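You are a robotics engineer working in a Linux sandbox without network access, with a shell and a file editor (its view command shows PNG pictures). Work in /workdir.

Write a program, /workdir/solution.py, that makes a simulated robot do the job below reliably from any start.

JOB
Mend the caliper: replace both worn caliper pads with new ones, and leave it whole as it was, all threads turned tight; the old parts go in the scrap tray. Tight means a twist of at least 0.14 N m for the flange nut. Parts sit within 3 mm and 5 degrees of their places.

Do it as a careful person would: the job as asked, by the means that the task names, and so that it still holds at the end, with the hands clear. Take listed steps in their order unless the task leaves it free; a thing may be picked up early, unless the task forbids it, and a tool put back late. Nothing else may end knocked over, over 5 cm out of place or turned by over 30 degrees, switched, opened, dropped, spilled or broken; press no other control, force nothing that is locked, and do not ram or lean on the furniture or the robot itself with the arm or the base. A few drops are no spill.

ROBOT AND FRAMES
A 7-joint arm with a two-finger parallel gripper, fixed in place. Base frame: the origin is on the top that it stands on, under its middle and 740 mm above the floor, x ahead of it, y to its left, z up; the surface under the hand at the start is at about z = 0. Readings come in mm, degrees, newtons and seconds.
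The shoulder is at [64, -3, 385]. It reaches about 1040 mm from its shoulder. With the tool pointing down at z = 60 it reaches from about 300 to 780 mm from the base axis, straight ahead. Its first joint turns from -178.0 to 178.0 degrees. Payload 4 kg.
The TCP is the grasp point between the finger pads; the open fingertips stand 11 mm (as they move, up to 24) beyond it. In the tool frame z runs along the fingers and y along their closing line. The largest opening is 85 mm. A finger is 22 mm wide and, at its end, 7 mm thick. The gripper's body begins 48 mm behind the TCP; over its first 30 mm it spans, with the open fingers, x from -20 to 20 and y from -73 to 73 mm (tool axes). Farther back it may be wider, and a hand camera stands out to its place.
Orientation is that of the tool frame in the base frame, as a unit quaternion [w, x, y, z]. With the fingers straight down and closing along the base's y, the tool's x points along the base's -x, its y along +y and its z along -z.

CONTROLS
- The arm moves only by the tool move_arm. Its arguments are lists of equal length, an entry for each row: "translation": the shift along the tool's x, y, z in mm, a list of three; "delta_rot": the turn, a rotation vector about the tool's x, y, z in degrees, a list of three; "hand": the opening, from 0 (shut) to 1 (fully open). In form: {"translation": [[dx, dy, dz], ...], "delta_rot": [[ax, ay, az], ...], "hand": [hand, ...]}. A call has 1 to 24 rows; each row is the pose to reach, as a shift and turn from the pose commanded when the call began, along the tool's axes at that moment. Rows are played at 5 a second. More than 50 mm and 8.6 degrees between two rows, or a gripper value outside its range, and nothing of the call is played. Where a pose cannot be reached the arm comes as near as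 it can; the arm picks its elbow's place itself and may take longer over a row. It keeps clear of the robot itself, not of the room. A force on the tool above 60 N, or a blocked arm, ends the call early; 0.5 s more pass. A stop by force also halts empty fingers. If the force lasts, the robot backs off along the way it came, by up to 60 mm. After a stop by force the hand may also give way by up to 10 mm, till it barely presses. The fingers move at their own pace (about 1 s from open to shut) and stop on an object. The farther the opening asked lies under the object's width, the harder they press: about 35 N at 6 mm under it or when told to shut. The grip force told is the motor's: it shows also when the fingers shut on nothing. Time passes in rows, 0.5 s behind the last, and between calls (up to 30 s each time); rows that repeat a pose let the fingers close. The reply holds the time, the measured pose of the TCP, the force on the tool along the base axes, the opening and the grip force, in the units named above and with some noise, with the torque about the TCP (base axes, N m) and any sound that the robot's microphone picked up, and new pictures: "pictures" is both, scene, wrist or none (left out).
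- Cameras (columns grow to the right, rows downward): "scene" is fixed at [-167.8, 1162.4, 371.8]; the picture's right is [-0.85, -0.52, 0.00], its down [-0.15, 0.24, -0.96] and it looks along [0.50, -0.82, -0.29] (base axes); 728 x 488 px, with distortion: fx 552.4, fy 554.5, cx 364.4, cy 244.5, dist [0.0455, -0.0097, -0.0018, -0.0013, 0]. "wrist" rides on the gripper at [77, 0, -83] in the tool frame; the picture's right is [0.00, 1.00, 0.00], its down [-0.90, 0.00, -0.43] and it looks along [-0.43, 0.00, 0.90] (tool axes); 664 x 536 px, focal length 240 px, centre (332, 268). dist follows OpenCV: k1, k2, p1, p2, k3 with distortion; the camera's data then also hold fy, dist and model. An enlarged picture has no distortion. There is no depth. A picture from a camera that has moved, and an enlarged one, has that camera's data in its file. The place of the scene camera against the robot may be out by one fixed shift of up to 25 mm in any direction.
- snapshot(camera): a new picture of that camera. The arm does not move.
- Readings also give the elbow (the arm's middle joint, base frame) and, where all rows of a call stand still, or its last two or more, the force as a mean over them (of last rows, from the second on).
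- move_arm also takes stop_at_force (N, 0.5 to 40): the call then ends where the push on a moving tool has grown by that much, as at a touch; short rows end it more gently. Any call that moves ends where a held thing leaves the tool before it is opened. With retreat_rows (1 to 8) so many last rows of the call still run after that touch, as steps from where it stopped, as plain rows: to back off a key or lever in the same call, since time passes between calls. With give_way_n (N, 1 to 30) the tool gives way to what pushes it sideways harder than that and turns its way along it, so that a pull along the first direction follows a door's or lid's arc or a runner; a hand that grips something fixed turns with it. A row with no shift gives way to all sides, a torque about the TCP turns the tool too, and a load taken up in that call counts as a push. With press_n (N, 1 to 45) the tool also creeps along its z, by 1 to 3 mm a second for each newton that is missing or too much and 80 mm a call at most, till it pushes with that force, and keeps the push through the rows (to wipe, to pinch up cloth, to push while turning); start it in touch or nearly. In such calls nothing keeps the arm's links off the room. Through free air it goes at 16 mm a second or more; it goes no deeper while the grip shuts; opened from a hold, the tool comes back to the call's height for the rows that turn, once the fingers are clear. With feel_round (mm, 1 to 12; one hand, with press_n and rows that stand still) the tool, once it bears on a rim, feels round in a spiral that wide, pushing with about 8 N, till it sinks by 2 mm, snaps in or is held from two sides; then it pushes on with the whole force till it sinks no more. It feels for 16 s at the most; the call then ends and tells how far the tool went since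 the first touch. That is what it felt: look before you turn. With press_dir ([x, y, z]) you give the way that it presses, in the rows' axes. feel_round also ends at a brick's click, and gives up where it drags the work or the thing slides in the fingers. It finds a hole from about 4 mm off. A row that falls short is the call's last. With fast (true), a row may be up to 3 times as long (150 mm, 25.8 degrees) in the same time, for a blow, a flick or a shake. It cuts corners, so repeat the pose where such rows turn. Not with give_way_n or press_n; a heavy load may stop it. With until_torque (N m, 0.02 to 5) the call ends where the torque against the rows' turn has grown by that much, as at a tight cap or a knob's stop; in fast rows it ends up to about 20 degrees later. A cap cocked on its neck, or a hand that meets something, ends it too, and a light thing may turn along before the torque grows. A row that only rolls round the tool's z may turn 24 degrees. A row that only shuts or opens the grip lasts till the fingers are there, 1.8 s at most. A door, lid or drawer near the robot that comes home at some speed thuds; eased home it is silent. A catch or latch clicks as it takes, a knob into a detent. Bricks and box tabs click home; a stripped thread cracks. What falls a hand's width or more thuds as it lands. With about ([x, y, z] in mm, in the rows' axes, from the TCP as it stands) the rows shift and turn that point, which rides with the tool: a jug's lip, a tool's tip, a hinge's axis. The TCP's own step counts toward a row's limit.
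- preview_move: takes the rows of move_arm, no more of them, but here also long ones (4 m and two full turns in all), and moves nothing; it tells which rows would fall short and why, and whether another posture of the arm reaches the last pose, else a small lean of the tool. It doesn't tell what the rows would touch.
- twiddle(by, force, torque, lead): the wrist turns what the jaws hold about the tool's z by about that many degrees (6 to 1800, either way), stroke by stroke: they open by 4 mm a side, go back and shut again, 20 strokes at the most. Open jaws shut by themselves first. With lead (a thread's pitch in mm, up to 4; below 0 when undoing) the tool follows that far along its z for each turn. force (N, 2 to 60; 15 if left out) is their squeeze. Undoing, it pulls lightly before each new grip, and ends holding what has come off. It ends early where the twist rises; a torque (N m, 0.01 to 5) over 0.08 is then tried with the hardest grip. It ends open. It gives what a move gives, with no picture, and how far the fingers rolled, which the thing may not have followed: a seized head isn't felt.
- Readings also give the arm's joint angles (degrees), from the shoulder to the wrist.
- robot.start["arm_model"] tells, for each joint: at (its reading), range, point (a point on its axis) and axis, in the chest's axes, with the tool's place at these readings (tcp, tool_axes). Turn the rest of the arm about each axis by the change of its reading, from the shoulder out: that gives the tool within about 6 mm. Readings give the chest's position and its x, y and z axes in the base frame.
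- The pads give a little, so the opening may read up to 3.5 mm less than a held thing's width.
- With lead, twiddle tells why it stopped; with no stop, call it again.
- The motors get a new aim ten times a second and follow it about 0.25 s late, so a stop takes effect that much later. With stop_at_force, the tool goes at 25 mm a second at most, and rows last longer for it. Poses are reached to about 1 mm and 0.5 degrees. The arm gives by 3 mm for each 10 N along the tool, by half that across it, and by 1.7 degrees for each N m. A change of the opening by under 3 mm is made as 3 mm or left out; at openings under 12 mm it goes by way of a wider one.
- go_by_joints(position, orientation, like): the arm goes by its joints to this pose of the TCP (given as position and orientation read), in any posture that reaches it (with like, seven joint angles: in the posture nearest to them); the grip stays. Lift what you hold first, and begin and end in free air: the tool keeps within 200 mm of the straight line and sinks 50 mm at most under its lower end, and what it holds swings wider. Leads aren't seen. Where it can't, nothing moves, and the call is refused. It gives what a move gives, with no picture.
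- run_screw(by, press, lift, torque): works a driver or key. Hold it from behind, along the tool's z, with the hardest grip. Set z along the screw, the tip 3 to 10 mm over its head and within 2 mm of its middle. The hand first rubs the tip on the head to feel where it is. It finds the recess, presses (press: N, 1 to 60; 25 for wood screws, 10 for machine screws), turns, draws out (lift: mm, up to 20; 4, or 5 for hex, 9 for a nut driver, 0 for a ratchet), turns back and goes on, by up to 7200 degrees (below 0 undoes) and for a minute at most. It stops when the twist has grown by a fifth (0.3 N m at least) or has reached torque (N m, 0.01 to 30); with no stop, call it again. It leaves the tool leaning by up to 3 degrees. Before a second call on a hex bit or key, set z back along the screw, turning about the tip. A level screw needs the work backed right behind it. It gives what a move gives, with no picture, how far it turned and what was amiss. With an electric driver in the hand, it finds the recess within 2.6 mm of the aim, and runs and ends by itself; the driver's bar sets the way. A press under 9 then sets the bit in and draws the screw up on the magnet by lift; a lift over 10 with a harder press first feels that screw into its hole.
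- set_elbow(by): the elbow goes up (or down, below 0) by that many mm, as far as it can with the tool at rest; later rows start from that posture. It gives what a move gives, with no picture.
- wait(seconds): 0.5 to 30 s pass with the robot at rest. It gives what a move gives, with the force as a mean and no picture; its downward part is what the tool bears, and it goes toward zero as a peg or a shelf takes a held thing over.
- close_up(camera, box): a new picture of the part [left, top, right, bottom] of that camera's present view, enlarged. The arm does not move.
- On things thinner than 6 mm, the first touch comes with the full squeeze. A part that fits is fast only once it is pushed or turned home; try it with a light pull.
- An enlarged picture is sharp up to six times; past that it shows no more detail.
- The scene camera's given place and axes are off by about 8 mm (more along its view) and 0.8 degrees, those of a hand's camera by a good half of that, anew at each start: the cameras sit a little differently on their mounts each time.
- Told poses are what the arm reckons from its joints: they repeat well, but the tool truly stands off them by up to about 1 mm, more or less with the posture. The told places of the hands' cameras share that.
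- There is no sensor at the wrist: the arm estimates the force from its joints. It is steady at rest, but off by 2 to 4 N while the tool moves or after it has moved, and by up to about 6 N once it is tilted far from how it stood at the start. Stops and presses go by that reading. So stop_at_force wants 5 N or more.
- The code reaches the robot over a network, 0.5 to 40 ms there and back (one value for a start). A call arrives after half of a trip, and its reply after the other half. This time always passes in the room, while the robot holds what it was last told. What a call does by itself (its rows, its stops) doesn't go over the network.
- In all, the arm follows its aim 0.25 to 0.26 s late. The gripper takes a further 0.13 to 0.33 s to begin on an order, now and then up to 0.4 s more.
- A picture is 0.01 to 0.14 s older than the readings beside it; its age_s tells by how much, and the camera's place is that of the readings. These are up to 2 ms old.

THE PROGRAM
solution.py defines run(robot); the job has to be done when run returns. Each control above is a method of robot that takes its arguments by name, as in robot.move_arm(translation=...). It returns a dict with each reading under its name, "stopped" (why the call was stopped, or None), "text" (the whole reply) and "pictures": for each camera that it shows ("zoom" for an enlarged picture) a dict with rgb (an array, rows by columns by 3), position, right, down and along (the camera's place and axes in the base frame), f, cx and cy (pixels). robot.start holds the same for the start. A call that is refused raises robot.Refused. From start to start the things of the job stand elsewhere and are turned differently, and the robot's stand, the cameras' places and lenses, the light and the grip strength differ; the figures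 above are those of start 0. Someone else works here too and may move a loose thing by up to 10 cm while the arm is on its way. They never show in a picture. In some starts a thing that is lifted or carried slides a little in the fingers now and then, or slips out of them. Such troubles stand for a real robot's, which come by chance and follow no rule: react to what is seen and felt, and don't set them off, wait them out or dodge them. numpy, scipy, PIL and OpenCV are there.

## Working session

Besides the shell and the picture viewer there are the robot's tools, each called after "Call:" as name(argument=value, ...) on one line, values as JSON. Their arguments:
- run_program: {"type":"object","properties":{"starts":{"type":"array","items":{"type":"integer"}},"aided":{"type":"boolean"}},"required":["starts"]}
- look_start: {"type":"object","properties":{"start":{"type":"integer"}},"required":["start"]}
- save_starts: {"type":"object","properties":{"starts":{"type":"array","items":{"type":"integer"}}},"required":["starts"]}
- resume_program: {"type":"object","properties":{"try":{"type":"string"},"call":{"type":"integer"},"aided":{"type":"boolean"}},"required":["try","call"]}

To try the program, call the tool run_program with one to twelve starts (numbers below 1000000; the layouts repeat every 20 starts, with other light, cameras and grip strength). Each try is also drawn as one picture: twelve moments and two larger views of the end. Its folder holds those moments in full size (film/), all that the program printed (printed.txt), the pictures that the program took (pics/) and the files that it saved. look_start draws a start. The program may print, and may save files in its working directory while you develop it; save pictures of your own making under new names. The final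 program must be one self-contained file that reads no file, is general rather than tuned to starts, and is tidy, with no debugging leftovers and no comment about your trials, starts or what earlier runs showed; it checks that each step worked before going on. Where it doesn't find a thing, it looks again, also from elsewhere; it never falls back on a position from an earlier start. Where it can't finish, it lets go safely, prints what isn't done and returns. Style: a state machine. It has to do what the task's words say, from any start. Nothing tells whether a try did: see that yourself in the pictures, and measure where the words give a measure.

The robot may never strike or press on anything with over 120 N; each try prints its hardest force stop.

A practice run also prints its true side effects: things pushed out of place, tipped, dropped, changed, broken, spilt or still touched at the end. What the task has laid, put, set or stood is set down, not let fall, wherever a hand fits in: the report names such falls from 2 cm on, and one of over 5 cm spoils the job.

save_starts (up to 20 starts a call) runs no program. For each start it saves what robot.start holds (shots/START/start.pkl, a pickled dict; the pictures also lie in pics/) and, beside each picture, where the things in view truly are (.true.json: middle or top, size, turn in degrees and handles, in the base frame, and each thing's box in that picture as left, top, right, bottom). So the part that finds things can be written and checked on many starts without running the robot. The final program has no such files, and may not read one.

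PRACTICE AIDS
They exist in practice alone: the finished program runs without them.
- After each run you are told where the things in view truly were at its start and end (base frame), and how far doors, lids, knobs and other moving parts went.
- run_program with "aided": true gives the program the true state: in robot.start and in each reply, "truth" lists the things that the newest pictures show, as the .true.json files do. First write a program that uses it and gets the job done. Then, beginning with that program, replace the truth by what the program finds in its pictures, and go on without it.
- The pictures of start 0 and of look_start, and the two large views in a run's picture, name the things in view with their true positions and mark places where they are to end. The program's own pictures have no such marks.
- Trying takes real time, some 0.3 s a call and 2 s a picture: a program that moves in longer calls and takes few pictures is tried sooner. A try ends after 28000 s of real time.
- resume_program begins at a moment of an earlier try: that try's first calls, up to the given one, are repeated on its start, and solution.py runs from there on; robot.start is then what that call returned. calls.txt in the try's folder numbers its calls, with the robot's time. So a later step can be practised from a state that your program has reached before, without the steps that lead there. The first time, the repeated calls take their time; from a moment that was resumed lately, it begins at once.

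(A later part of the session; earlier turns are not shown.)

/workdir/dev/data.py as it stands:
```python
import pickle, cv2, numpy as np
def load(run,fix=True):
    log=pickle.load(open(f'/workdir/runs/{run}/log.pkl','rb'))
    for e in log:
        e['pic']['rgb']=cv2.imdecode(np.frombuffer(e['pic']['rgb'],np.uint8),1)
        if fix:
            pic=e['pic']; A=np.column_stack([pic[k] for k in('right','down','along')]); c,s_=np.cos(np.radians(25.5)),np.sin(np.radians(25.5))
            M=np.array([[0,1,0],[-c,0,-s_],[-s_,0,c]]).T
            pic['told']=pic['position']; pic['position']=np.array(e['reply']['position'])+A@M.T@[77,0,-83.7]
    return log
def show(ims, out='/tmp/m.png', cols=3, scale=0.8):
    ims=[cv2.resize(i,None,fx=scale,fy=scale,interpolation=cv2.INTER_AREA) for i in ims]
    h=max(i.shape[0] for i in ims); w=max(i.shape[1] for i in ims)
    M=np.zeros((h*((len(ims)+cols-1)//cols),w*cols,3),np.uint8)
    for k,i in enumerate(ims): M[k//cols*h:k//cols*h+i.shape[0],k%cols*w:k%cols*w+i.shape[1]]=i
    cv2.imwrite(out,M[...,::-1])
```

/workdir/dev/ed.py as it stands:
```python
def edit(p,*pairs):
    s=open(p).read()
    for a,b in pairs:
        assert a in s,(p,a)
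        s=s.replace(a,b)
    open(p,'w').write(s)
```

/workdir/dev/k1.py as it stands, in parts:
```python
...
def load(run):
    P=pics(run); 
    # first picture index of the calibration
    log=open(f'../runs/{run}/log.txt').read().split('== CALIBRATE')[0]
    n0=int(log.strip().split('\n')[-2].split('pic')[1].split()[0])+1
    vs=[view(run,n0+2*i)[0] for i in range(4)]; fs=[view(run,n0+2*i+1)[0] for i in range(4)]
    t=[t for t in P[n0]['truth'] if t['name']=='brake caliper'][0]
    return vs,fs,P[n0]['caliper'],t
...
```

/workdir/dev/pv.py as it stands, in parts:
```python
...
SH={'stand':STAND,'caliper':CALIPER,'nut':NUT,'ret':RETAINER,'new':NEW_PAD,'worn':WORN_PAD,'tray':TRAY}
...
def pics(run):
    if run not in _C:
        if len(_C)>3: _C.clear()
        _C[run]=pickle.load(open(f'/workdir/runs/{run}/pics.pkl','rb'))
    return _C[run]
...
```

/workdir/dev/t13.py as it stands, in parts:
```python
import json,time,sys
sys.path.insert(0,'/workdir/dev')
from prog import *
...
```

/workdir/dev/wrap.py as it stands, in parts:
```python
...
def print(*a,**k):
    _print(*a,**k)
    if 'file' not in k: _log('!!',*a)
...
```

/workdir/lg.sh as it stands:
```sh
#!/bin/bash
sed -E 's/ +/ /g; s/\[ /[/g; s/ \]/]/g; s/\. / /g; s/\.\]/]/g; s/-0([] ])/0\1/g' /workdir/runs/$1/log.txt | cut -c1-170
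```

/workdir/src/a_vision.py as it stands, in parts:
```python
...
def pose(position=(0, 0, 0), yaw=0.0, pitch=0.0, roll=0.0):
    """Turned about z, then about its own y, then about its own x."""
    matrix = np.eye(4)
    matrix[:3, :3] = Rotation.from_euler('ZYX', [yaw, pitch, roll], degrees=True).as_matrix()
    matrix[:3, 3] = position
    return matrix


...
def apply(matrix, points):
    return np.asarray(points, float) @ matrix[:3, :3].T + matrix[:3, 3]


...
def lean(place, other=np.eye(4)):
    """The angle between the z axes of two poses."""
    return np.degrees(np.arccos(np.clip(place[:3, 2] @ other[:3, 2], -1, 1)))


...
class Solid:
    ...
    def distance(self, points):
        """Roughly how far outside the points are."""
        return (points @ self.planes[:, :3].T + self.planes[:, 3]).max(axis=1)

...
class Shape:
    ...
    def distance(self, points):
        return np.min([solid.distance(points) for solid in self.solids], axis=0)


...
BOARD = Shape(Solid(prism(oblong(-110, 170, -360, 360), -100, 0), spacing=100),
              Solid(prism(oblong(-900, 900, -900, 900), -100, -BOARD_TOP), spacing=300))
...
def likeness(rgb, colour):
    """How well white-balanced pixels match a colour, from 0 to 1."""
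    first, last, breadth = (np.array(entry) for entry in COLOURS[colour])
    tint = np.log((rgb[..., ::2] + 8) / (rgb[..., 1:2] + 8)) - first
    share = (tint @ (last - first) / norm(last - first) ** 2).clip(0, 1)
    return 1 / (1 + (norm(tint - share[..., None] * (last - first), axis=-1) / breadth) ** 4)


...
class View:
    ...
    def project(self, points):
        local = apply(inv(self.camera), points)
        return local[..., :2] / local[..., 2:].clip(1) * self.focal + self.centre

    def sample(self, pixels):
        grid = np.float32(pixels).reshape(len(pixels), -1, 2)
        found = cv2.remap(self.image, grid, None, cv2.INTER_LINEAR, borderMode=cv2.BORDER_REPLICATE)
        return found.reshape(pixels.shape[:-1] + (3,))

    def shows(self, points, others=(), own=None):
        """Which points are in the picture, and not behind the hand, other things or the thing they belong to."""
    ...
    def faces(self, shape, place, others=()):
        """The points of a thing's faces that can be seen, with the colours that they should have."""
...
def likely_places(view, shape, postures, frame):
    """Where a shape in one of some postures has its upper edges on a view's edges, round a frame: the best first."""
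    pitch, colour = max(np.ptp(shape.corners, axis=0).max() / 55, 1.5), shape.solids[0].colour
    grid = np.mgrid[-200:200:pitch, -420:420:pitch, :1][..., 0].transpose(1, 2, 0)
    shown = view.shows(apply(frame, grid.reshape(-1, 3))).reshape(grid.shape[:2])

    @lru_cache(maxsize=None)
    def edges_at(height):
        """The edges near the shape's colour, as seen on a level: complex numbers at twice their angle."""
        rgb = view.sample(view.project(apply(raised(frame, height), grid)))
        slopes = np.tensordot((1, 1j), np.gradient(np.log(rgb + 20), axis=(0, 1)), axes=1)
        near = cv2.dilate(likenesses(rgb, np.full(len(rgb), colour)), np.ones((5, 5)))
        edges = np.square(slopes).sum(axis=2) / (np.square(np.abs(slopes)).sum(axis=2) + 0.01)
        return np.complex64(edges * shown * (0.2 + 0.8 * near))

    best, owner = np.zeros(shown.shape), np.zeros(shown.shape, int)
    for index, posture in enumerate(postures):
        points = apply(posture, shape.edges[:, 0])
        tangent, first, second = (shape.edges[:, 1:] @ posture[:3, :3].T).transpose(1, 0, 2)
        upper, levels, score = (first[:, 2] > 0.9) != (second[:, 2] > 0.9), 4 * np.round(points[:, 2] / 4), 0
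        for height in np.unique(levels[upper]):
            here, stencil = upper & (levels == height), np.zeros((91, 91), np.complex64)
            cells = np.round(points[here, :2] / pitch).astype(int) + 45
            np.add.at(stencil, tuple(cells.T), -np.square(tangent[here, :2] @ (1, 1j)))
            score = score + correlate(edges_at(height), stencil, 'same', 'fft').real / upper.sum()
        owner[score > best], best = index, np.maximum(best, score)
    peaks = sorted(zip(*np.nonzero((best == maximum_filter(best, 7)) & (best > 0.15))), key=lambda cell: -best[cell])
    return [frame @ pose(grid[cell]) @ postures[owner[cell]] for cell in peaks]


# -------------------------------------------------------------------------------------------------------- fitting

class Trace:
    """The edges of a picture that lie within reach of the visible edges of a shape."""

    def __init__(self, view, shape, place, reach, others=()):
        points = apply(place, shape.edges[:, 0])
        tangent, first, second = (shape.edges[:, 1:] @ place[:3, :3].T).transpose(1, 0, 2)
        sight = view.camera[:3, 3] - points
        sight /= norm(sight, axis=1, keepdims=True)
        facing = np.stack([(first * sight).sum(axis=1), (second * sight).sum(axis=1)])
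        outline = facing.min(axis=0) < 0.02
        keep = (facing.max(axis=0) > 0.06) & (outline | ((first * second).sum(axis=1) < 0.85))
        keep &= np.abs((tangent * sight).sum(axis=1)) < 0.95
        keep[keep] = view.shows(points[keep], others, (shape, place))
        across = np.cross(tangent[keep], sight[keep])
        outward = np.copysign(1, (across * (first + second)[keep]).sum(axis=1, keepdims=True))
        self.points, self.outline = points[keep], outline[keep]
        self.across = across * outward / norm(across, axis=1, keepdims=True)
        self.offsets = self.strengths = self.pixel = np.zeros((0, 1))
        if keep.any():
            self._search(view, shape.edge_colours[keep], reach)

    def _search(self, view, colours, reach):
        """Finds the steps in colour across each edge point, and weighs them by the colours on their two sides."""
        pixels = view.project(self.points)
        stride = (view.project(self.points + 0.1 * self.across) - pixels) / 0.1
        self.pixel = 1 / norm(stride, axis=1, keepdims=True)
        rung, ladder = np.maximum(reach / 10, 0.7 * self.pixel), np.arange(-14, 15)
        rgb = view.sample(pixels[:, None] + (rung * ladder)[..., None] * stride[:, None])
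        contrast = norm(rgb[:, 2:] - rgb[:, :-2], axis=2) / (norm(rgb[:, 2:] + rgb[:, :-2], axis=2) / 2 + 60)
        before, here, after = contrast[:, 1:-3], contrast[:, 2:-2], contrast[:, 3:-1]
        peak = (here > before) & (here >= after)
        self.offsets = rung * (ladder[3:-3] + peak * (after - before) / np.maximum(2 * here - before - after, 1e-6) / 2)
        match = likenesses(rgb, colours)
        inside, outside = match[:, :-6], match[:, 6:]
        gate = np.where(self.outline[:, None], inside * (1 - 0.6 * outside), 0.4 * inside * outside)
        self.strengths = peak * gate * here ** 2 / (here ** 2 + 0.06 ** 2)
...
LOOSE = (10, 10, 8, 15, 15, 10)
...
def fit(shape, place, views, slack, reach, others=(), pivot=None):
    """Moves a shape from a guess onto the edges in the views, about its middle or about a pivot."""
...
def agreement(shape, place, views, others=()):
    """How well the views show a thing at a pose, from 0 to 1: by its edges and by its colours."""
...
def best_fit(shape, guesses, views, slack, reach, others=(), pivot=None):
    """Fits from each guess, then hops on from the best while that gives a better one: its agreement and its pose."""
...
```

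```bash
cd /workdir; cp -r src /tmp/src_053; ./lg.sh 053_start140 | awk '/INJECTED/{c++} c>=2' | head -70
```

```text
550 !! INSTALL: INJECTED drop of new pad from 24 [-1 -4] -1
550 == RECOVER
552 fingers 20 20.1 0.0
554 fit new pic 62 0.66 [-45.3 -234.8 0 -0.3 0 0] err [-0.1 0.4 -0.2] tilt 0
554 fit new pic 62 0.66 [-45.4 -234.3 -0.8 -0.2 0.1 0.9] err [-0.1 0.5 -0.9] tilt 0
554 fit new pic 62 0.65 [-45.4 -234.6 0.6 -0.3 0 0] err [-0.1 0.7 0.4] tilt 0
554 fit new pic 62 0.66 [-45.3 -234.8 0 -0.3 0 0] err [-0.1 0.4 -0.2] tilt 0
554 == INSTALL
556 fit new pic 63 0.63 [-45.3 -234.9 0 -0.4 0 0] err [0 0.4 -0.2] tilt 0
556 fit new pic 63 0.66 [-44.6 -239.4 -5.3 -0.3 -0.2 1.2] err [0.5 -4.8 -5.5] tilt 0 <<<<
556 fit new pic 63 0.61 [-44.8 -238.6 -5.1 -0.3 0 0] err [0.4 -3.3 -5.2] tilt 0 <<<<
556 fit new pic 63 0.63 [-45.3 -234.9 0 -0.4 0 0] err [0 0.4 -0.2] tilt 0
563 lower short -0.6 lateral [0 0.1] hand [-45.3 -234.8 72.4 -90.6 -0.1 -0.2] F [-0.9, 0.9, 0.1] q [53 40 -2 135 15 6 19]
565 fingers 0 4.9 20.0
570 fit new pic 64 0.64 in hand [-0.5 0 -72.9 90 0 0.6] err [0.2 -0.2 -0.5] tilt 0
570 caliper [-0.3 0.3 0 0.1]
578 lower short -0.6 lateral [-0.2 -0.5] hand [-20.9 0 100.3 -89.8 -0.6 -0.2] F [-0.4, 0.8, -3.6] q [62 50 -10 90 12 42 13]
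579 fingers 18.0 17.9 0.0
581 fit new pic 66 0.67 [-20.5 -0.5 27.3 0.1 0 0] err [-0.1 -0.2 -0.9] tilt 0
581 == INSTALL
582 swing from [48 31 -14 105 10 45 22] [207 157 746]
592 swung [57 30 -3 106 2 44 -150] [281 369 216 90]
594 fit new pic 67 0.74 [30.5 -230.1 0 0 0 0] err [0.8 0.1 -0.2] tilt 0
599 lower short -0.2 lateral [-0.3 -0.3] hand [30.2 -230.4 72.8 89.7 0.2 -0.1] F [1.0, 0.3, -0.2] q [45 42 -1 125 4 14 -140]
601 fingers 0 4.9 20.1
605 fingers 12.9 12.9 0.1
607 fingers 0 0.0 17.4
607 !! INSTALL: INJECTED drop of new pad from 33 [-2 2] -4
607 == RECOVER
608 fingers 20 20.1 0.1
610 fit new pic 68 0.04 [32.3 -224.3 0 -0.1 0 0] err [-37.4 3.9 21.8] tilt 115 <<<<
610 fit new pic 68 0.09 [51.9 -225.3 -0.5 0 -4.7 -2.7] err [-20.5 4.5 21.7] tilt 115 <<<<
610 fit new pic 68 0.07 [48 -210.3 3.2 2.7 0 0] err [-21.8 18.2 25.1] tilt 115 <<<<
610 fit new pic 68 0.08 [72.4 -215.3 0 7.3 0 0] err [2.7 13.6 21.8] tilt 115 <<<<
615 swing from [38 16 -3 120 1 44 -135] [152 65 790]
623 swung [21 18 -24 119 10 45 13] [312 217 257 -115]
624 fit new pic 69 0.05 [31.9 -233.3 0 0 0 0] err [-37.8 -5 21.8] tilt 115 <<<<
624 fit new pic 69 0.11 [53.5 -232.2 -8 0 -6.3 -14] err [-19.7 3.9 13.3] tilt 115 <<<<
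624 fit new pic 69 0.07 [51.2 -227.9 -10.1 0 0 0] err [-18.5 0.3 11.8] tilt 115 <<<<
624 fit new pic 69 0.06 [50 -227.1 0 0 0 0] err [-19.7 1 21.8] tilt 115 <<<<
624 fit new pic 71 0.11 [57.3 -232.1 0 -180 0 0] err [-23.5 -3.9 21.8] tilt 115 <<<<
624 fit new pic 71 0.49 [87.5 -228.1 11.5 -179.4 64.6 0.7] err [-19.9 0.2 9.6] tilt 115 <<<<
624 fit new pic 71 0.29 [86.1 -227.9 21.7 -170 90 10] err [-22.1 0.3 5] tilt 115 <<<<
624 fit new pic 71 0.24 [88.1 -228.4 13.5 -170.3 90 9.7] err [-20.1 -0.2 -3.2] tilt 115 <<<<
624 == INSTALL
636 swing from [21 18 -24 120 10 44 13] [181 40 786]
640 swung [24 18 -21 120 9 44 -50] [310 219 252 -180]
642 fit new pic 72 0.51 [87.1 -227.9 11.4 179.3 63.8 -0.7] err [-20.2 0.2 9.9] tilt 115 <<<<
642 fit new pic 72 0.51 [87.1 -227.9 11.4 179.6 63.8 -0.5] err [-20.2 0.3 9.9] tilt 115 <<<<
642 fit new pic 72 0.38 [88.3 -227 11.1 -169.9 90 10.1] err [-19.9 1.1 -5.6] tilt 115 <<<<
642 fit new pic 72 0.39 [88.4 -227.8 13.5 -170 90 10] err [-19.8 0.4 -3.2] tilt 115 <<<<
649 lower short -0.3 lateral [-0.3 -0.1] hand [25.1 -228.1 50.1 -179.8 21.9 -0.3] F [-0.2, -0.2, 0.5] q [93 57 41 139 39 -21 -108]
651 fingers 0 0.0 13.0
651 !! INSTALL: the fingers missed the new pad
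651 == RECOVER
652 fingers 20 20.1 0.2
654 fit new pic 73 0.51 [87.5 -228 11.1 -180 64 0.1] err [-19.8 0.3 9.4] tilt 115 <<<<
654 fit new pic 73 0.51 [87.5 -227.9 11.1 -179.9 64 0.1] err [-19.8 0.3 9.5] tilt 115 <<<<
654 fit new pic 73 0.39 [88.7 -227.3 11.2 -169.6 90 10.4] err [-19.5 0.9 -5.5] tilt 115 <<<<
654 fit new pic 73 0.40 [88.7 -227.8 13.5 -170.3 90 9.6] err [-19.5 0.2 -3.2] tilt 115 <<<<
654 == INSTALL
659 fit new pic 74 0.50 [87.4 -227.9 11.2 179.6 63.9 -0.5] err [-19.9 0.3 9.6] tilt 115 <<<<
659 fit new pic 74 0.50 [87.4 -227.9 11.2 179.5 63.9 -0.5] err [-19.9 0.3 9.6] tilt 115 <<<<
659 fit new pic 74 0.39 [88.5 -227.4 11.8 -169.6 90 10.4] err [-19.7 0.8 -4.8] tilt 115 <<<<
659 fit new pic 74 0.40 [88.6 -227.7 13.5 -169.8 90 10.1] err [-19.7 0.5 -3.2] tilt 115 <<<<
667 lower short -0.2 lateral [0.2 -0.1] hand [25.8 -228.1 49.8 179.7 22 -0.2] F [-0.1, -0.2, 0.4] q [93 57 41 139 39 -20 -108]
668 fingers 0 0.0 13.3
668 !! INSTALL: the fingers missed the new pad
668 == RECOVER
670 fingers 20 20.1 0.0
```

```bash
cd /workdir; for s in 141 148; do echo "### $s"; ./lg.sh 053_start$s | awk '/INJECTED/{c++} c>=1' | head -24; done; for s in 144 153; do echo "### $s"; ./lg.sh 053_start$s | awk '/INJECTED/{c++} c>=2' | head -30; done
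```

```text
### 141
454 !! SCRAP: INJECTED drop of worn pad from 57 [-1 -1] 2
454 == RECOVER
456 fingers 20 20.1 0.1
456 swing from [111 49 36 112 38 26 60] [-49 301 658]
457 swung [110 49 34 112 40 27 59] [286 430 168 2]
457 fit worn pic 44 0.04 [19.1 -0.1 25.5 -179.9 0 0.1] err [-0.5 2.2 -28.7] tilt 6 <<<<
459 swing from [52 27 -10 102 6 52 118] [182 146 760]
465 swung [51 27 -11 102 6 51 16] [281 371 254 -98]
467 fit worn pic 45 0.34 [19.9 -1.6 27.7 -180 0.1 0] err [0.2 0.7 -26.5] tilt 6 <<<<
467 fit worn pic 47 0.01 [121.6 0.1 0 -179.6 0 0] err [102 2.4 -54.2] tilt 6 <<<<
467 fit worn pic 47 0.12 [153.5 16.6 -32.6 -179.5 22.3 -7.5] err [121.7 14.4 -90.1] tilt 6 <<<<
467 fit worn pic 47 0.06 [137.1 15.7 -36.1 -179.6 0 0] err [117.5 18 -90.3] tilt 6 <<<<
467 fit worn pic 47 0.01 [121.4 30.7 0 -179.7 0 0] err [101.8 32.9 -54.2] tilt 6 <<<<
467 fit worn pic 48 0.03 [133.1 39 0 13.3 0 0] err [116.5 41.6 -54.2] tilt 6 <<<<
467 fit worn pic 48 0.07 [131.9 54.2 18.9 -0.2 3 -1.2] err [117.1 57.1 -35.4] tilt 6 <<<<
467 fit worn pic 48 0.07 [123.7 52.2 39 0.5 0 0] err [107.1 54.4 -15.2] tilt 6 <<<<
467 fit worn pic 48 0.05 [143.9 58.3 0 0.5 0 0] err [127.3 60.6 -54.2] tilt 6 <<<<
467 fit worn pic 49 0.03 [133.3 37.8 0 12.8 0 0] err [116.7 40.4 -54.2] tilt 6 <<<<
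467 fit worn pic 49 0.07 [131.9 43.5 19.1 -5.6 1.5 -13.4] err [117 53.1 -36] tilt 6 <<<<
467 fit worn pic 49 0.06 [123.4 51.6 39.9 0.4 0 0] err [106.8 53.9 -14.3] tilt 6 <<<<
467 fit worn pic 49 0.05 [144.1 66 0 0.3 0 0] err [127.5 68.3 -54.2] tilt 6 <<<<
467 fit worn pic 50 0.09 [-23.8 0.6 28.5 -1.1 -0.1 0] err [-40.5 2.9 -25.7] tilt 6 <<<<
467 fit worn pic 51 0.34 [19.9 -1.8 28.2 -179.8 0.2 0] err [0.2 0.5 -26] tilt 6 <<<<
467 fit worn pic 52 0.07 [-101.3 -289.5 18.1 105.7 82.4 108.4] err [-86.7 -288.3 -71.9] tilt 6 <<<<
### 148
464 !! SCRAP: INJECTED drop of worn pad from 50 [-6 -2] 6
464 == RECOVER
465 fingers 20 20.0 0.0
465 swing from [112 57 40 95 18 31 81] [-67 332 611]
466 swung [111 57 39 95 20 31 80] [281 527 162 6]
466 fit worn pic 44 0.07 [21.2 2.4 29.5 179.8 0 0] err [6.9 6.2 -19.7] tilt 29 <<<<
468 swing from [67 36 4 85 -3 59 124] [164 227 723]
474 swung [64 36 0 85 0 59 22] [283 468 251 -94]
476 fit worn pic 45 0.14 [19.9 0.1 28 179.5 0.2 0] err [5.4 3.9 -21.2] tilt 29 <<<<
476 fit worn pic 47 0.47 [15.3 -8.9 0 -172.8 0 0] err [0.9 -5.4 -49.2] tilt 29 <<<<
476 fit worn pic 47 0.55 [17.6 -3.6 23.6 -173.5 4.2 -10.3] err [1.5 -6.2 -26.4] tilt 29 <<<<
476 fit worn pic 47 0.43 [14 -0.9 26.4 -172.9 0 0] err [-0.3 2.6 -22.9] tilt 29 <<<<
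476 fit worn pic 47 0.47 [15.9 -13.7 0 -172.9 0 0] err [1.5 -10.2 -49.2] tilt 29 <<<<
476 == SCRAP
481 fit tray pic 48 0.60 [0 250.3 0 0 0 0] err [0.3 0 -0.2] tilt 0
481 fit worn pic 49 0.61 [-0.5 323.9 9.5 59.8 90 149.7] err [-0.1 -0.3 -0.2] tilt 90
481 == PARK
481 !! PARK: there is no way to take the worn pad where it is to go
481 == RECOVER
483 fingers 85.0 85.1 0.1
483 swing from [70 63 -3 32 2 85 23] [192 351 575]
485 swung [76 63 20 32 -18 86 29] [285 650 240 -85]
485 fit worn pic 50 0.35 [11.7 -15.9 0 -172 0 0] err [-2.7 -12.4 -49.2] tilt 29 <<<<
485 fit worn pic 50 0.39 [10.6 -19.1 3 -172.3 -2.3 1.7] err [-2.6 -14.4 -46.2] tilt 29 <<<<
### 144
559 !! INSTALL: INJECTED drop of new pad from 29 [4 -5] -7
559 == RECOVER
561 fingers 20 20.1 0.0
563 fit new pic 62 0.11 [-51.5 -231.5 0 0.8 0 0] err [20.9 4.9 14.8] tilt 109 <<<<
563 fit new pic 62 0.16 [-49.4 -246 -17.3 1.9 -3.5 -11.5] err [20.8 -3.1 -2.9] tilt 109 <<<<
563 fit new pic 62 0.34 [-55.7 -252.4 -93.1 0.8 0 0] err [16.6 -16.1 -78.3] tilt 109 <<<<
563 fit new pic 62 0.10 [-51.4 -238.8 0 0.8 0 0] err [21 -2.5 14.8] tilt 109 <<<<
563 == INSTALL
563 == PARK
563 !! PARK: there is no way to take the new pad where it is to go
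563 == RECOVER
569 fingers 32.1 32.1 0.0
569 swing from [63 26 -5 128 5 26 12] [149 164 762]
570 swung [53 28 -19 127 19 28 -3] [184 295 169 -96]
570 fit new pic 63 0.41 [-51.6 -257.8 -100.4 2.6 -5.4 -13.4] err [17.4 -13.8 -86.1] tilt 109 <<<<
570 fit new pic 63 0.43 [-52 -260.8 -115.3 2.8 -5.8 -14.5] err [16.7 -16.1 -101.2] tilt 109 <<<<
570 fit new pic 63 0.37 [-55.9 -253.5 -98.6 0.8 0 0] err [16.5 -17.1 -83.8] tilt 109 <<<<
570 fit new pic 63 0.14 [-51.3 -238.7 0 0.8 0 0] err [21.1 -2.3 14.8] tilt 109 <<<<
570 == INSTALL
570 == PARK
570 !! PARK: there is no way to take the new pad where it is to go
570 == RECOVER
576 fingers 44.1 44.1 0.1
576 swing from [53 28 -19 128 20 27 -3] [183 152 758]
577 swung [53 28 -19 128 20 27 -3] [184 295 169 -96]
577 fit new pic 64 0.43 [-52.2 -261 -114.6 2.9 -5.7 -15.6] err [16.6 -15.8 -100.7] tilt 109 <<<<
577 fit new pic 64 0.44 [-52.2 -261 -114.4 2.4 -5.8 -11.7] err [16.6 -18 -100] tilt 109 <<<<
577 fit new pic 64 0.35 [-56.8 -255.4 -114.3 0.8 0 0] err [15.6 -19 -99.5] tilt 109 <<<<
577 fit new pic 64 0.15 [-51.4 -238.6 0 0.8 0 0] err [21 -2.3 14.8] tilt 109 <<<<
577 == INSTALL
### 153
519 !! INSTALL: INJECTED drop of new pad from 34 [-2 0] -10
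519 == RECOVER
520 fingers 20 20.1 0.1
522 fit new pic 50 0.34 [-60.9 -230.6 0 -6.6 0 0] err [-13.4 -1.9 -14.1] tilt 0 <<<<
522 fit new pic 50 0.60 [-47.1 -228.3 12.9 -10 -1.2 0.2] err [-0.4 0.1 -1.1] tilt 0
522 fit new pic 50 0.62 [-47.3 -228.4 13.3 -10 0 0] err [0.2 0 -0.8] tilt 0
522 fit new pic 50 0.36 [-59.2 -221.7 0 -13.1 0 0] err [-11.8 6.4 -14.1] tilt 0 <<<<
522 == INSTALL
527 fit new pic 51 0.59 [-47 -228.5 13.3 -10.1 -1.6 0.2] err [-0.5 0 -0.7] tilt 0
527 fit new pic 51 0.59 [-47 -228.5 13.2 -10 -1.6 0.2] err [-0.5 0 -0.7] tilt 0
527 fit new pic 51 0.61 [-47.3 -228.5 13.7 -10.1 0 0] err [0.1 -0.1 -0.5] tilt 0
527 fit new pic 51 0.35 [-61.1 -220 0 -11.1 0 0] err [-13.7 8.3 -14.1] tilt 0 <<<<
535 lower short 0.2 lateral [0.2 0.3] hand [-39.6 -229.5 86.4 170.3 -41.8 -0.2] F [1.3, -0.9, 1.7] q [12 55 -20 121 -13 40 -26]
536 fingers 0 28.1 21.8
541 swing from [55 30 -11 95 7 55 -78] [184 167 751]
551 swung [55 30 -11 95 7 55 112] [276 412 263 0]
553 fit new pic 52 0.57 in hand [-34.8 0.1 -66.8 -180 -29.6 -0.1] err [0.6 0.1 -1.3] tilt 12
553 caliper [0.3 -0.2 -0.2 0]
562 lower short -1.5 lateral [-0.4 0.1] hand [17.5 -0.1 101.6 -0.2 -29.7 0.2] F [2.0, 0.2, -3.0] q [98 48 18 110 40 27 57]
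563 fingers 41.0 40.7 0.1
566 fit new pic 54 0.61 [20.3 0 27.6 180 0 0] err [-0.1 0.4 -0.5] tilt 0
566 == INSTALL
567 swing from [44 32 -20 105 15 46 108] [223 149 743]
572 swung [50 30 -11 105 8 45 25] [288 365 217 -90]
574 fit new pic 55 0.66 [30.2 -229.8 0 0.1 0 0] err [-0.3 0.5 -0.1] tilt 0
580 lower short 0.0 lateral [-0.1 0.1] hand [30.1 -229.7 72.9 -89.9 0.2 -0.1] F [0.4, -0.4, 0.4] q [44 40 -1 138 15 2 30]
581 fingers 0 4.9 20.2
586 fingers 12.9 12.9 0.1
587 fingers 0 4.9 20.0
587 !! INSTALL: INJECTED drop of new pad from 20 [6 -2] -10
```

```bash
cd /workdir; for d in runs/0[2-5]*; do f=$d/printed.txt; [ -f $f ] && grep -v INJECTED $f | grep -iE 'left|slip|lost' | head -3 | sed "s|^|$(basename $d): |" | cut -c1-170; done | head -50; echo; ls -d runs/0[2-5]* | wc -l; for r in 035 037 046 053; do ls -ld --time-style=+%H:%M runs/${r}_* | awk '{printf "%s ", $6}'; echo; done; nproc; free -g | head -2
```

```text
023_start44: PARK_RETAINER: stopped in row 8: the held thing left the tool; the commanded pose is now the measured one
023_start49: FIT_RETAINER: stopped in row 3: the held thing left the tool; the commanded pose is now the measured one
024_start44: INSTALL: stopped in row 4: the held thing left the tool; the commanded pose is now the measured one
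031_start44: PARK: stopped in row 4: the held thing left the tool; the commanded pose is now the measured one
032_start66: INSTALL: stopped in row 4: the held thing left the tool; the commanded pose is now the measured one
032_start66: INSTALL: stopped in row 5: the held thing left the tool; the commanded pose is now the measured one
035_start1001: PARK: stopped in row 5: the held thing left the tool; the commanded pose is now the measured one
035_start1005: INSTALL: stopped in row 3: the held thing left the tool; the commanded pose is now the measured one
037_start1013: The hand may not be clear: stopped in row 23: the held thing left the tool; the commanded pose is now the measured one
037_start1016: PARK: stopped in row 6: the held thing left the tool; the commanded pose is now the measured one
037_start1019: INSTALL: stopped in row 5: the held thing left the tool; the commanded pose is now the measured one
045_start1013: SCRAP: stopped in row 9: the held thing left the tool; the commanded pose is now the measured one
053_start153: PARK: stopped in row 5: the held thing left the tool; the commanded pose is now the measured one
053_start153: INSTALL: stopped in row 4: the held thing left the tool; the commanded pose is now the measured one

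100
13:29 13:35 13:29 13:31 13:31 13:29 13:30 13:29 13:29 13:28 
14:02 14:01 14:00 13:50 13:58 13:58 14:01 13:58 14:02 13:53 
15:15 15:19 15:18 15:18 15:17 15:19 
17:27 17:21 17:22 17:23 17:20 17:23 
2
               total        used        free      shared  buff/cache   available
Mem:               3           0           3           0           0           3
```

```bash
cd /workdir; cat dev/pv.py; cat dev/ed.py; ls dev; python3 - <<'E'
import pickle
P=pickle.load(open('/workdir/runs/053_start140/pics.pkl','rb'))
print(len(P)); print([t for t in P[72]['truth'] if 'new' in t['name']])
E
```

```text
"""pv.py run:pic ... -> /tmp/m.png with the logged fits"""
import sys,pickle,importlib
from prog import *
from data import show
np.set_printoptions(legacy='1.25',suppress=True,linewidth=200,precision=2)
SH={'stand':STAND,'caliper':CALIPER,'nut':NUT,'ret':RETAINER,'new':NEW_PAD,'worn':WORN_PAD,'tray':TRAY}
_C={}
def six(M): return np.r_[M[:3,3],Rotation.from_matrix(M[:3,:3]).as_euler('ZYX',degrees=True)].round(1)
def pics(run):
    if run not in _C:
        if len(_C)>3: _C.clear()
        _C[run]=pickle.load(open(f'/workdir/runs/{run}/pics.pkl','rb'))
    return _C[run]
def view(run,n):
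    e=pics(run)[n]; pic=dict(e,rgb=cv2.imdecode(np.frombuffer(e['jpg'],np.uint8),1))
    return View(pic,e['camera'],e['white'],e['hand'],e['gap']),e
def draw(view,items,others=(),gamma=.8):
    im=np.uint8(255*(np.clip(view.image,0,255)/255)**gamma).copy()
    for sh,pl in items:
        t=Trace(view,sh,pl,1,others)
        if len(t.points):
            for q,o in zip(view.project(t.points),t.outline): cv2.circle(im,tuple(np.int32(q*16)),16,(255,0,0) if o else (0,255,255),-1,cv2.LINE_AA,4)
    return im
if __name__=='__main__':
    ims=[]
    for a in sys.argv[1:]:
        run,ns=a.split(':')
        for n in ns.split(','):
            v,e=view(run,int(n)); f=e.get('fits',[])
            im=draw(v,[(SH[x[0]],x[1]) for x in f],[(SH[a],b) for a,b in f[0][3]] if f else ())
            cv2.putText(im,f'{run} {n}',(5,20),0,.7,(255,255,255),2); ims.append(im)
    show(ims,cols=min(4,len(ims)),scale=.62 if len(ims)>2 else .9)
def edit(p,*pairs):
    s=open(p).read()
    for a,b in pairs:
        assert a in s,(p,a)
        s=s.replace(a,b)
    open(p,'w').write(s)
base.py
c1.py
c2.py
c3.py
col2.py
colours.py
core.py
data.py
e1.py
e2.py
e3.py
e4.py
e5.py
e6.py
e7.py
e8.py
ed.py
engine.py
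geo.pkl
geo0.py
geo1.py
geo2.py
geo3.py
geo4.py
geo5.py
geo6.py
geo7.py
k1.py
k2.py
k3.py
k4.py
k5.py
k6.py
k7.py
k8.py
k9.py
m1.py
mkresume.py
model0.py
mont.py
prog.py
pv.py
reg.py
s1.py
s2.py
starts.py
t1.py
t10.py
t11.py
t12.py
t13.py
t14.py
t15.py
t2.py
t3.py
t4.py
t5.py
t6.py
t7.py
t8.py
t9.py
wrap.py
x1.py
x10.py
x2.py
x3.py
x4.py
x5.py
x6.py
x7.py
x8.py
x9.py
96
[{'name': 'new caliper pad', 'centre': [260.0, 480.0, 73.0], 'size': [110.0, 16.0, 66.0], 'yaw': -90.0, 'tilt': 0, 'foot_top_z': [40.0, 106.0]}, {'name': 'new caliper pad', 'centre': [350.0, 252.0, 23.0], 'size': [110.0, 16.0, 66.0], 'yaw': -90.0, 'tilt': 115, 'foot_top_z': [2.0, 45.0]}]
```

```bash
cd /workdir; cat > /tmp/e.py <<'E'
import sys; sys.path.insert(0,'/workdir/dev')
from ed import edit
edit('/workdir/src/a_vision.py',
('''    return [frame @ pose(grid[cell]) @ postures[owner[cell]] for cell in peaks]
''','''    return [frame @ pose(grid[cell]) @ postures[owner[cell]] for cell in peaks]


def likely_poses(views, shape, spot, others):
    """Where a shape, in any attitude near a spot, has its faces on their colours in some views: the best first."""
    pitch, size, corner = 3, (70, 70, 56), np.array([*(spot[:2] - 105), -9])
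    grid = corner + pitch * np.indices(size).reshape(3, -1).T
    taken = np.min([other.distance(apply(inv(place), grid)) for other, place in others], axis=0) < -2
    colours, colour_of = np.unique(shape.face_colours[::5], return_inverse=True)
    points, normals = shape.faces[::5, 0] - shape.middle, shape.faces[::5, 1]
    charts = []
    for view in views:
        rgb = view.sample(view.project(grid).reshape(size[0], -1, 2)).reshape(-1, 3)
        gains = [likeness(rgb, colour) * (0.8 if colour == 'grey' else 1.5) - 0.5 for colour in colours]
        charts.append(gains * view.shows(grid, others)[None])

    def merit(turns, spots):
        cells = np.round((turns @ points.T + (spots - corner)[..., None]) / pitch).astype(int)
        cells = np.ravel_multi_index(tuple(cells.transpose(1, 0, 2)), size, mode='clip')
        total = -1.0 * taken[cells]
        for view, chart in zip(views, charts):
            sight = np.einsum('ni,nij->nj', view.camera[:3, 3] - spots, turns)
            total += (sight / norm(sight, axis=1, keepdims=True) @ normals.T).clip(0) * chart[colour_of, cells]
        return total.sum(axis=1)

    chance = np.random.default_rng(0)
    turns, spots = Rotation.random(6000, chance).as_matrix(), corner + chance.uniform(30, (180, 180, 130), (6000, 3))
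    merits = merit(turns, spots)
    for stride in np.geomspace(20, 1, 100):
        steps = chance.normal(0, stride, (2, *spots.shape))
        trial = Rotation.from_rotvec(steps[0], degrees=True).as_matrix() @ turns, spots + steps[1] / 2
        better = (trial_merits := merit(*trial)) > merits
        turns[better], spots[better], merits[better] = trial[0][better], trial[1][better], trial_merits[better]
        fittest = np.argsort(-merits)[:int(0.96 * len(merits))]
        turns, spots, merits = turns[fittest], spots[fittest], merits[fittest]
    places = []
    for turn, middle in zip(turns, spots):
        place = pose(middle - turn @ shape.middle)
        place[:3, :3] = turn
        if all(np.abs(apply(inv(other) @ place, shape.corners) - shape.corners).max() > 10 for other in places):
            places.append(place)
    return places
'''))
E
python3 /tmp/e.py; ./build.sh; cd dev; cat > t16.py <<'E'
import sys,time
from pv import *
TN={'nut':'flange nut','ret':'pad retainer','new':'new caliper pad','worn':'worn caliper pad'}
def test(run,ns,kind,show_=False):
    vs=[view(run,n) for n in ns]; views=[v for v,e in vs]; e=vs[0][1]
    f=[f for v,e_ in vs for f in e_.get('fits',[]) if f[0]==kind][0]
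    others=[(SH[a],b) for a,b in f[3]]; shape=SH[kind]; spot=apply(f[4][0],shape.middle)
    tr=min([t for v,e_ in vs for t in e_['truth'] if t['name']==TN[kind]],key=lambda t:norm(t['centre']-spot))
    t=time.time(); c=likely_poses(views,shape,spot,others+[(BOARD,e['caliper'])]); t1=time.time()-t
    print(run,ns,'truth',tr['centre'],tr['tilt'],'n',len(c),f'{t1:.1f}s')
    for p in c[:6]:
        q=fit(shape,p,views,LOOSE,8,others)
        print('   ',(apply(p,shape.middle)-tr['centre']).round(0),round(lean(p)),'->',(apply(q,shape.middle)-tr['centre']).round(1),round(lean(q)),round(agreement(shape,q,views,others),2))
    t=time.time(); s,q=best_fit(shape,c[:6],views,LOOSE,8,others)
    print('  best',round(s,2),(apply(q,shape.middle)-tr['centre']).round(1),round(lean(q)),f'{time.time()-t:.1f}s')
if __name__=='__main__':
    test('053_start140',[68,69,72],'new')
    test('053_start141',[44,45],'worn')
    test('053_start148',[44,45,50],'worn')
    test('053_start144',[62,63],'new')
E
python3 t16.py
```

```text
1437 dev/prog.py
053_start140 [68, 69, 72] truth [350.0, 252.0, 23.0] 115 n 16 6.9s
    [ 4. -0. -2.] 92 -> [-0.2  0.2  0.5] 115 0.73
    [ 0. -0. -1.] 109 -> [-0.2  0.2  0.5] 116 0.73
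    [ 2. -1.  3.] 83 -> [-0.2  0.2  0.5] 115 0.73
    [-1.  0.  2.] 101 -> [-0.2  0.2  0.6] 116 0.73
    [ 1. -2.  6.] 113 -> [-0.2  0.2  0.6] 116 0.73
    [ 0. -1.  6.] 112 -> [-0.2  0.2  0.6] 116 0.73
  best 0.73 [-0.2  0.2  0.6] 116 3.0s
053_start141 [44, 45] truth [293.0, 428.0, 99.0] 6 n 81 4.7s
    [123.   5.   6.] 64 -> [119.8  -9.    6.3] 82 0.23
    [108.  -0. -27.] 96 -> [118.   -1.1 -42.6] 97 0.09
    [114.  17.   1.] 43 -> [114.5  20.1   3.4] 38 0.17
    [108.   7. -41.] 101 -> [109.5   2.5 -35.1] 108 0.09
    [117.  -3.   8.] 74 -> [113.9 -11.1   7.6] 86 0.19
    [99. -1.  7.] 81 -> [99.9 -9.4  6.8] 95 0.23
  best 0.34 [98.7 -9.4  3.3] 96 1.5s
053_start148 [44, 45, 50] truth [288.0, 526.0, 94.0] 29 n 81 6.2s
    [107. 128. -29.] 120 -> [105.7 130.6 -28.8] 127 0.06
    [143.  -5. -32.] 106 -> [145.8  -6.2 -37.2] 92 0.09
    [109. 121. -28.] 112 -> [108.9 118.4 -24.8] 116 0.04
    [144.  -3. -35.] 117 -> [143.9  -5.4 -45.8] 105 0.1
    [114. 119. -35.] 105 -> [114.5 115.9 -38. ] 79 0.06
    [132.  -9. -38.] 93 -> [135.6  -8.6 -41.5] 87 0.15
  best 0.23 [141.9 -10.2 -42.8] 93 2.5s
053_start144 [62, 63] truth [158.0, 294.0, 30.0] 109 n 69 5.2s
    [-0.  1.  3.] 109 -> [-0.4 -0.9 -5. ] 105 0.6
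    [2. 3. 6.] 114 -> [-0.4 -0.9 -5. ] 105 0.6
    [2. 4. 8.] 116 -> [-0.4 -0.9 -5. ] 105 0.6
    [ 0.  3. 11.] 103 -> [-0.4 -0.9 -5. ] 105 0.6
    [2. 1. 2.] 92 -> [-0.4 -0.9 -5.1] 105 0.6
    [-0.  3.  7.] 90 -> [-0.4 -0.9 -5. ] 105 0.6
  best 0.6 [-0.4 -0.9 -5. ] 105 2.1s
```

```bash
cd /workdir/dev; cat > /tmp/v.py <<'E'
import sys; sys.path.insert(0,'/workdir/dev')
from pv import *
ims=[]
for run,n in [('053_start141',44),('053_start141',45),('053_start148',45),('053_start148',46)]:
    v,e=view(run,n); ims.append(np.uint8(v.image))
for run,n in [('053_start141',44),('053_start141',45),('053_start148',45),('053_start148',46)]:
    v,e=view(run,n); ims.append(np.uint8(np.dstack([likeness(v.image,'rust'),likeness(v.image,'wood'),likeness(v.image,'grey')])*255))
show(ims,cols=4,scale=.62)
E
python3 /tmp/v.py
```

```text
(no output)
```

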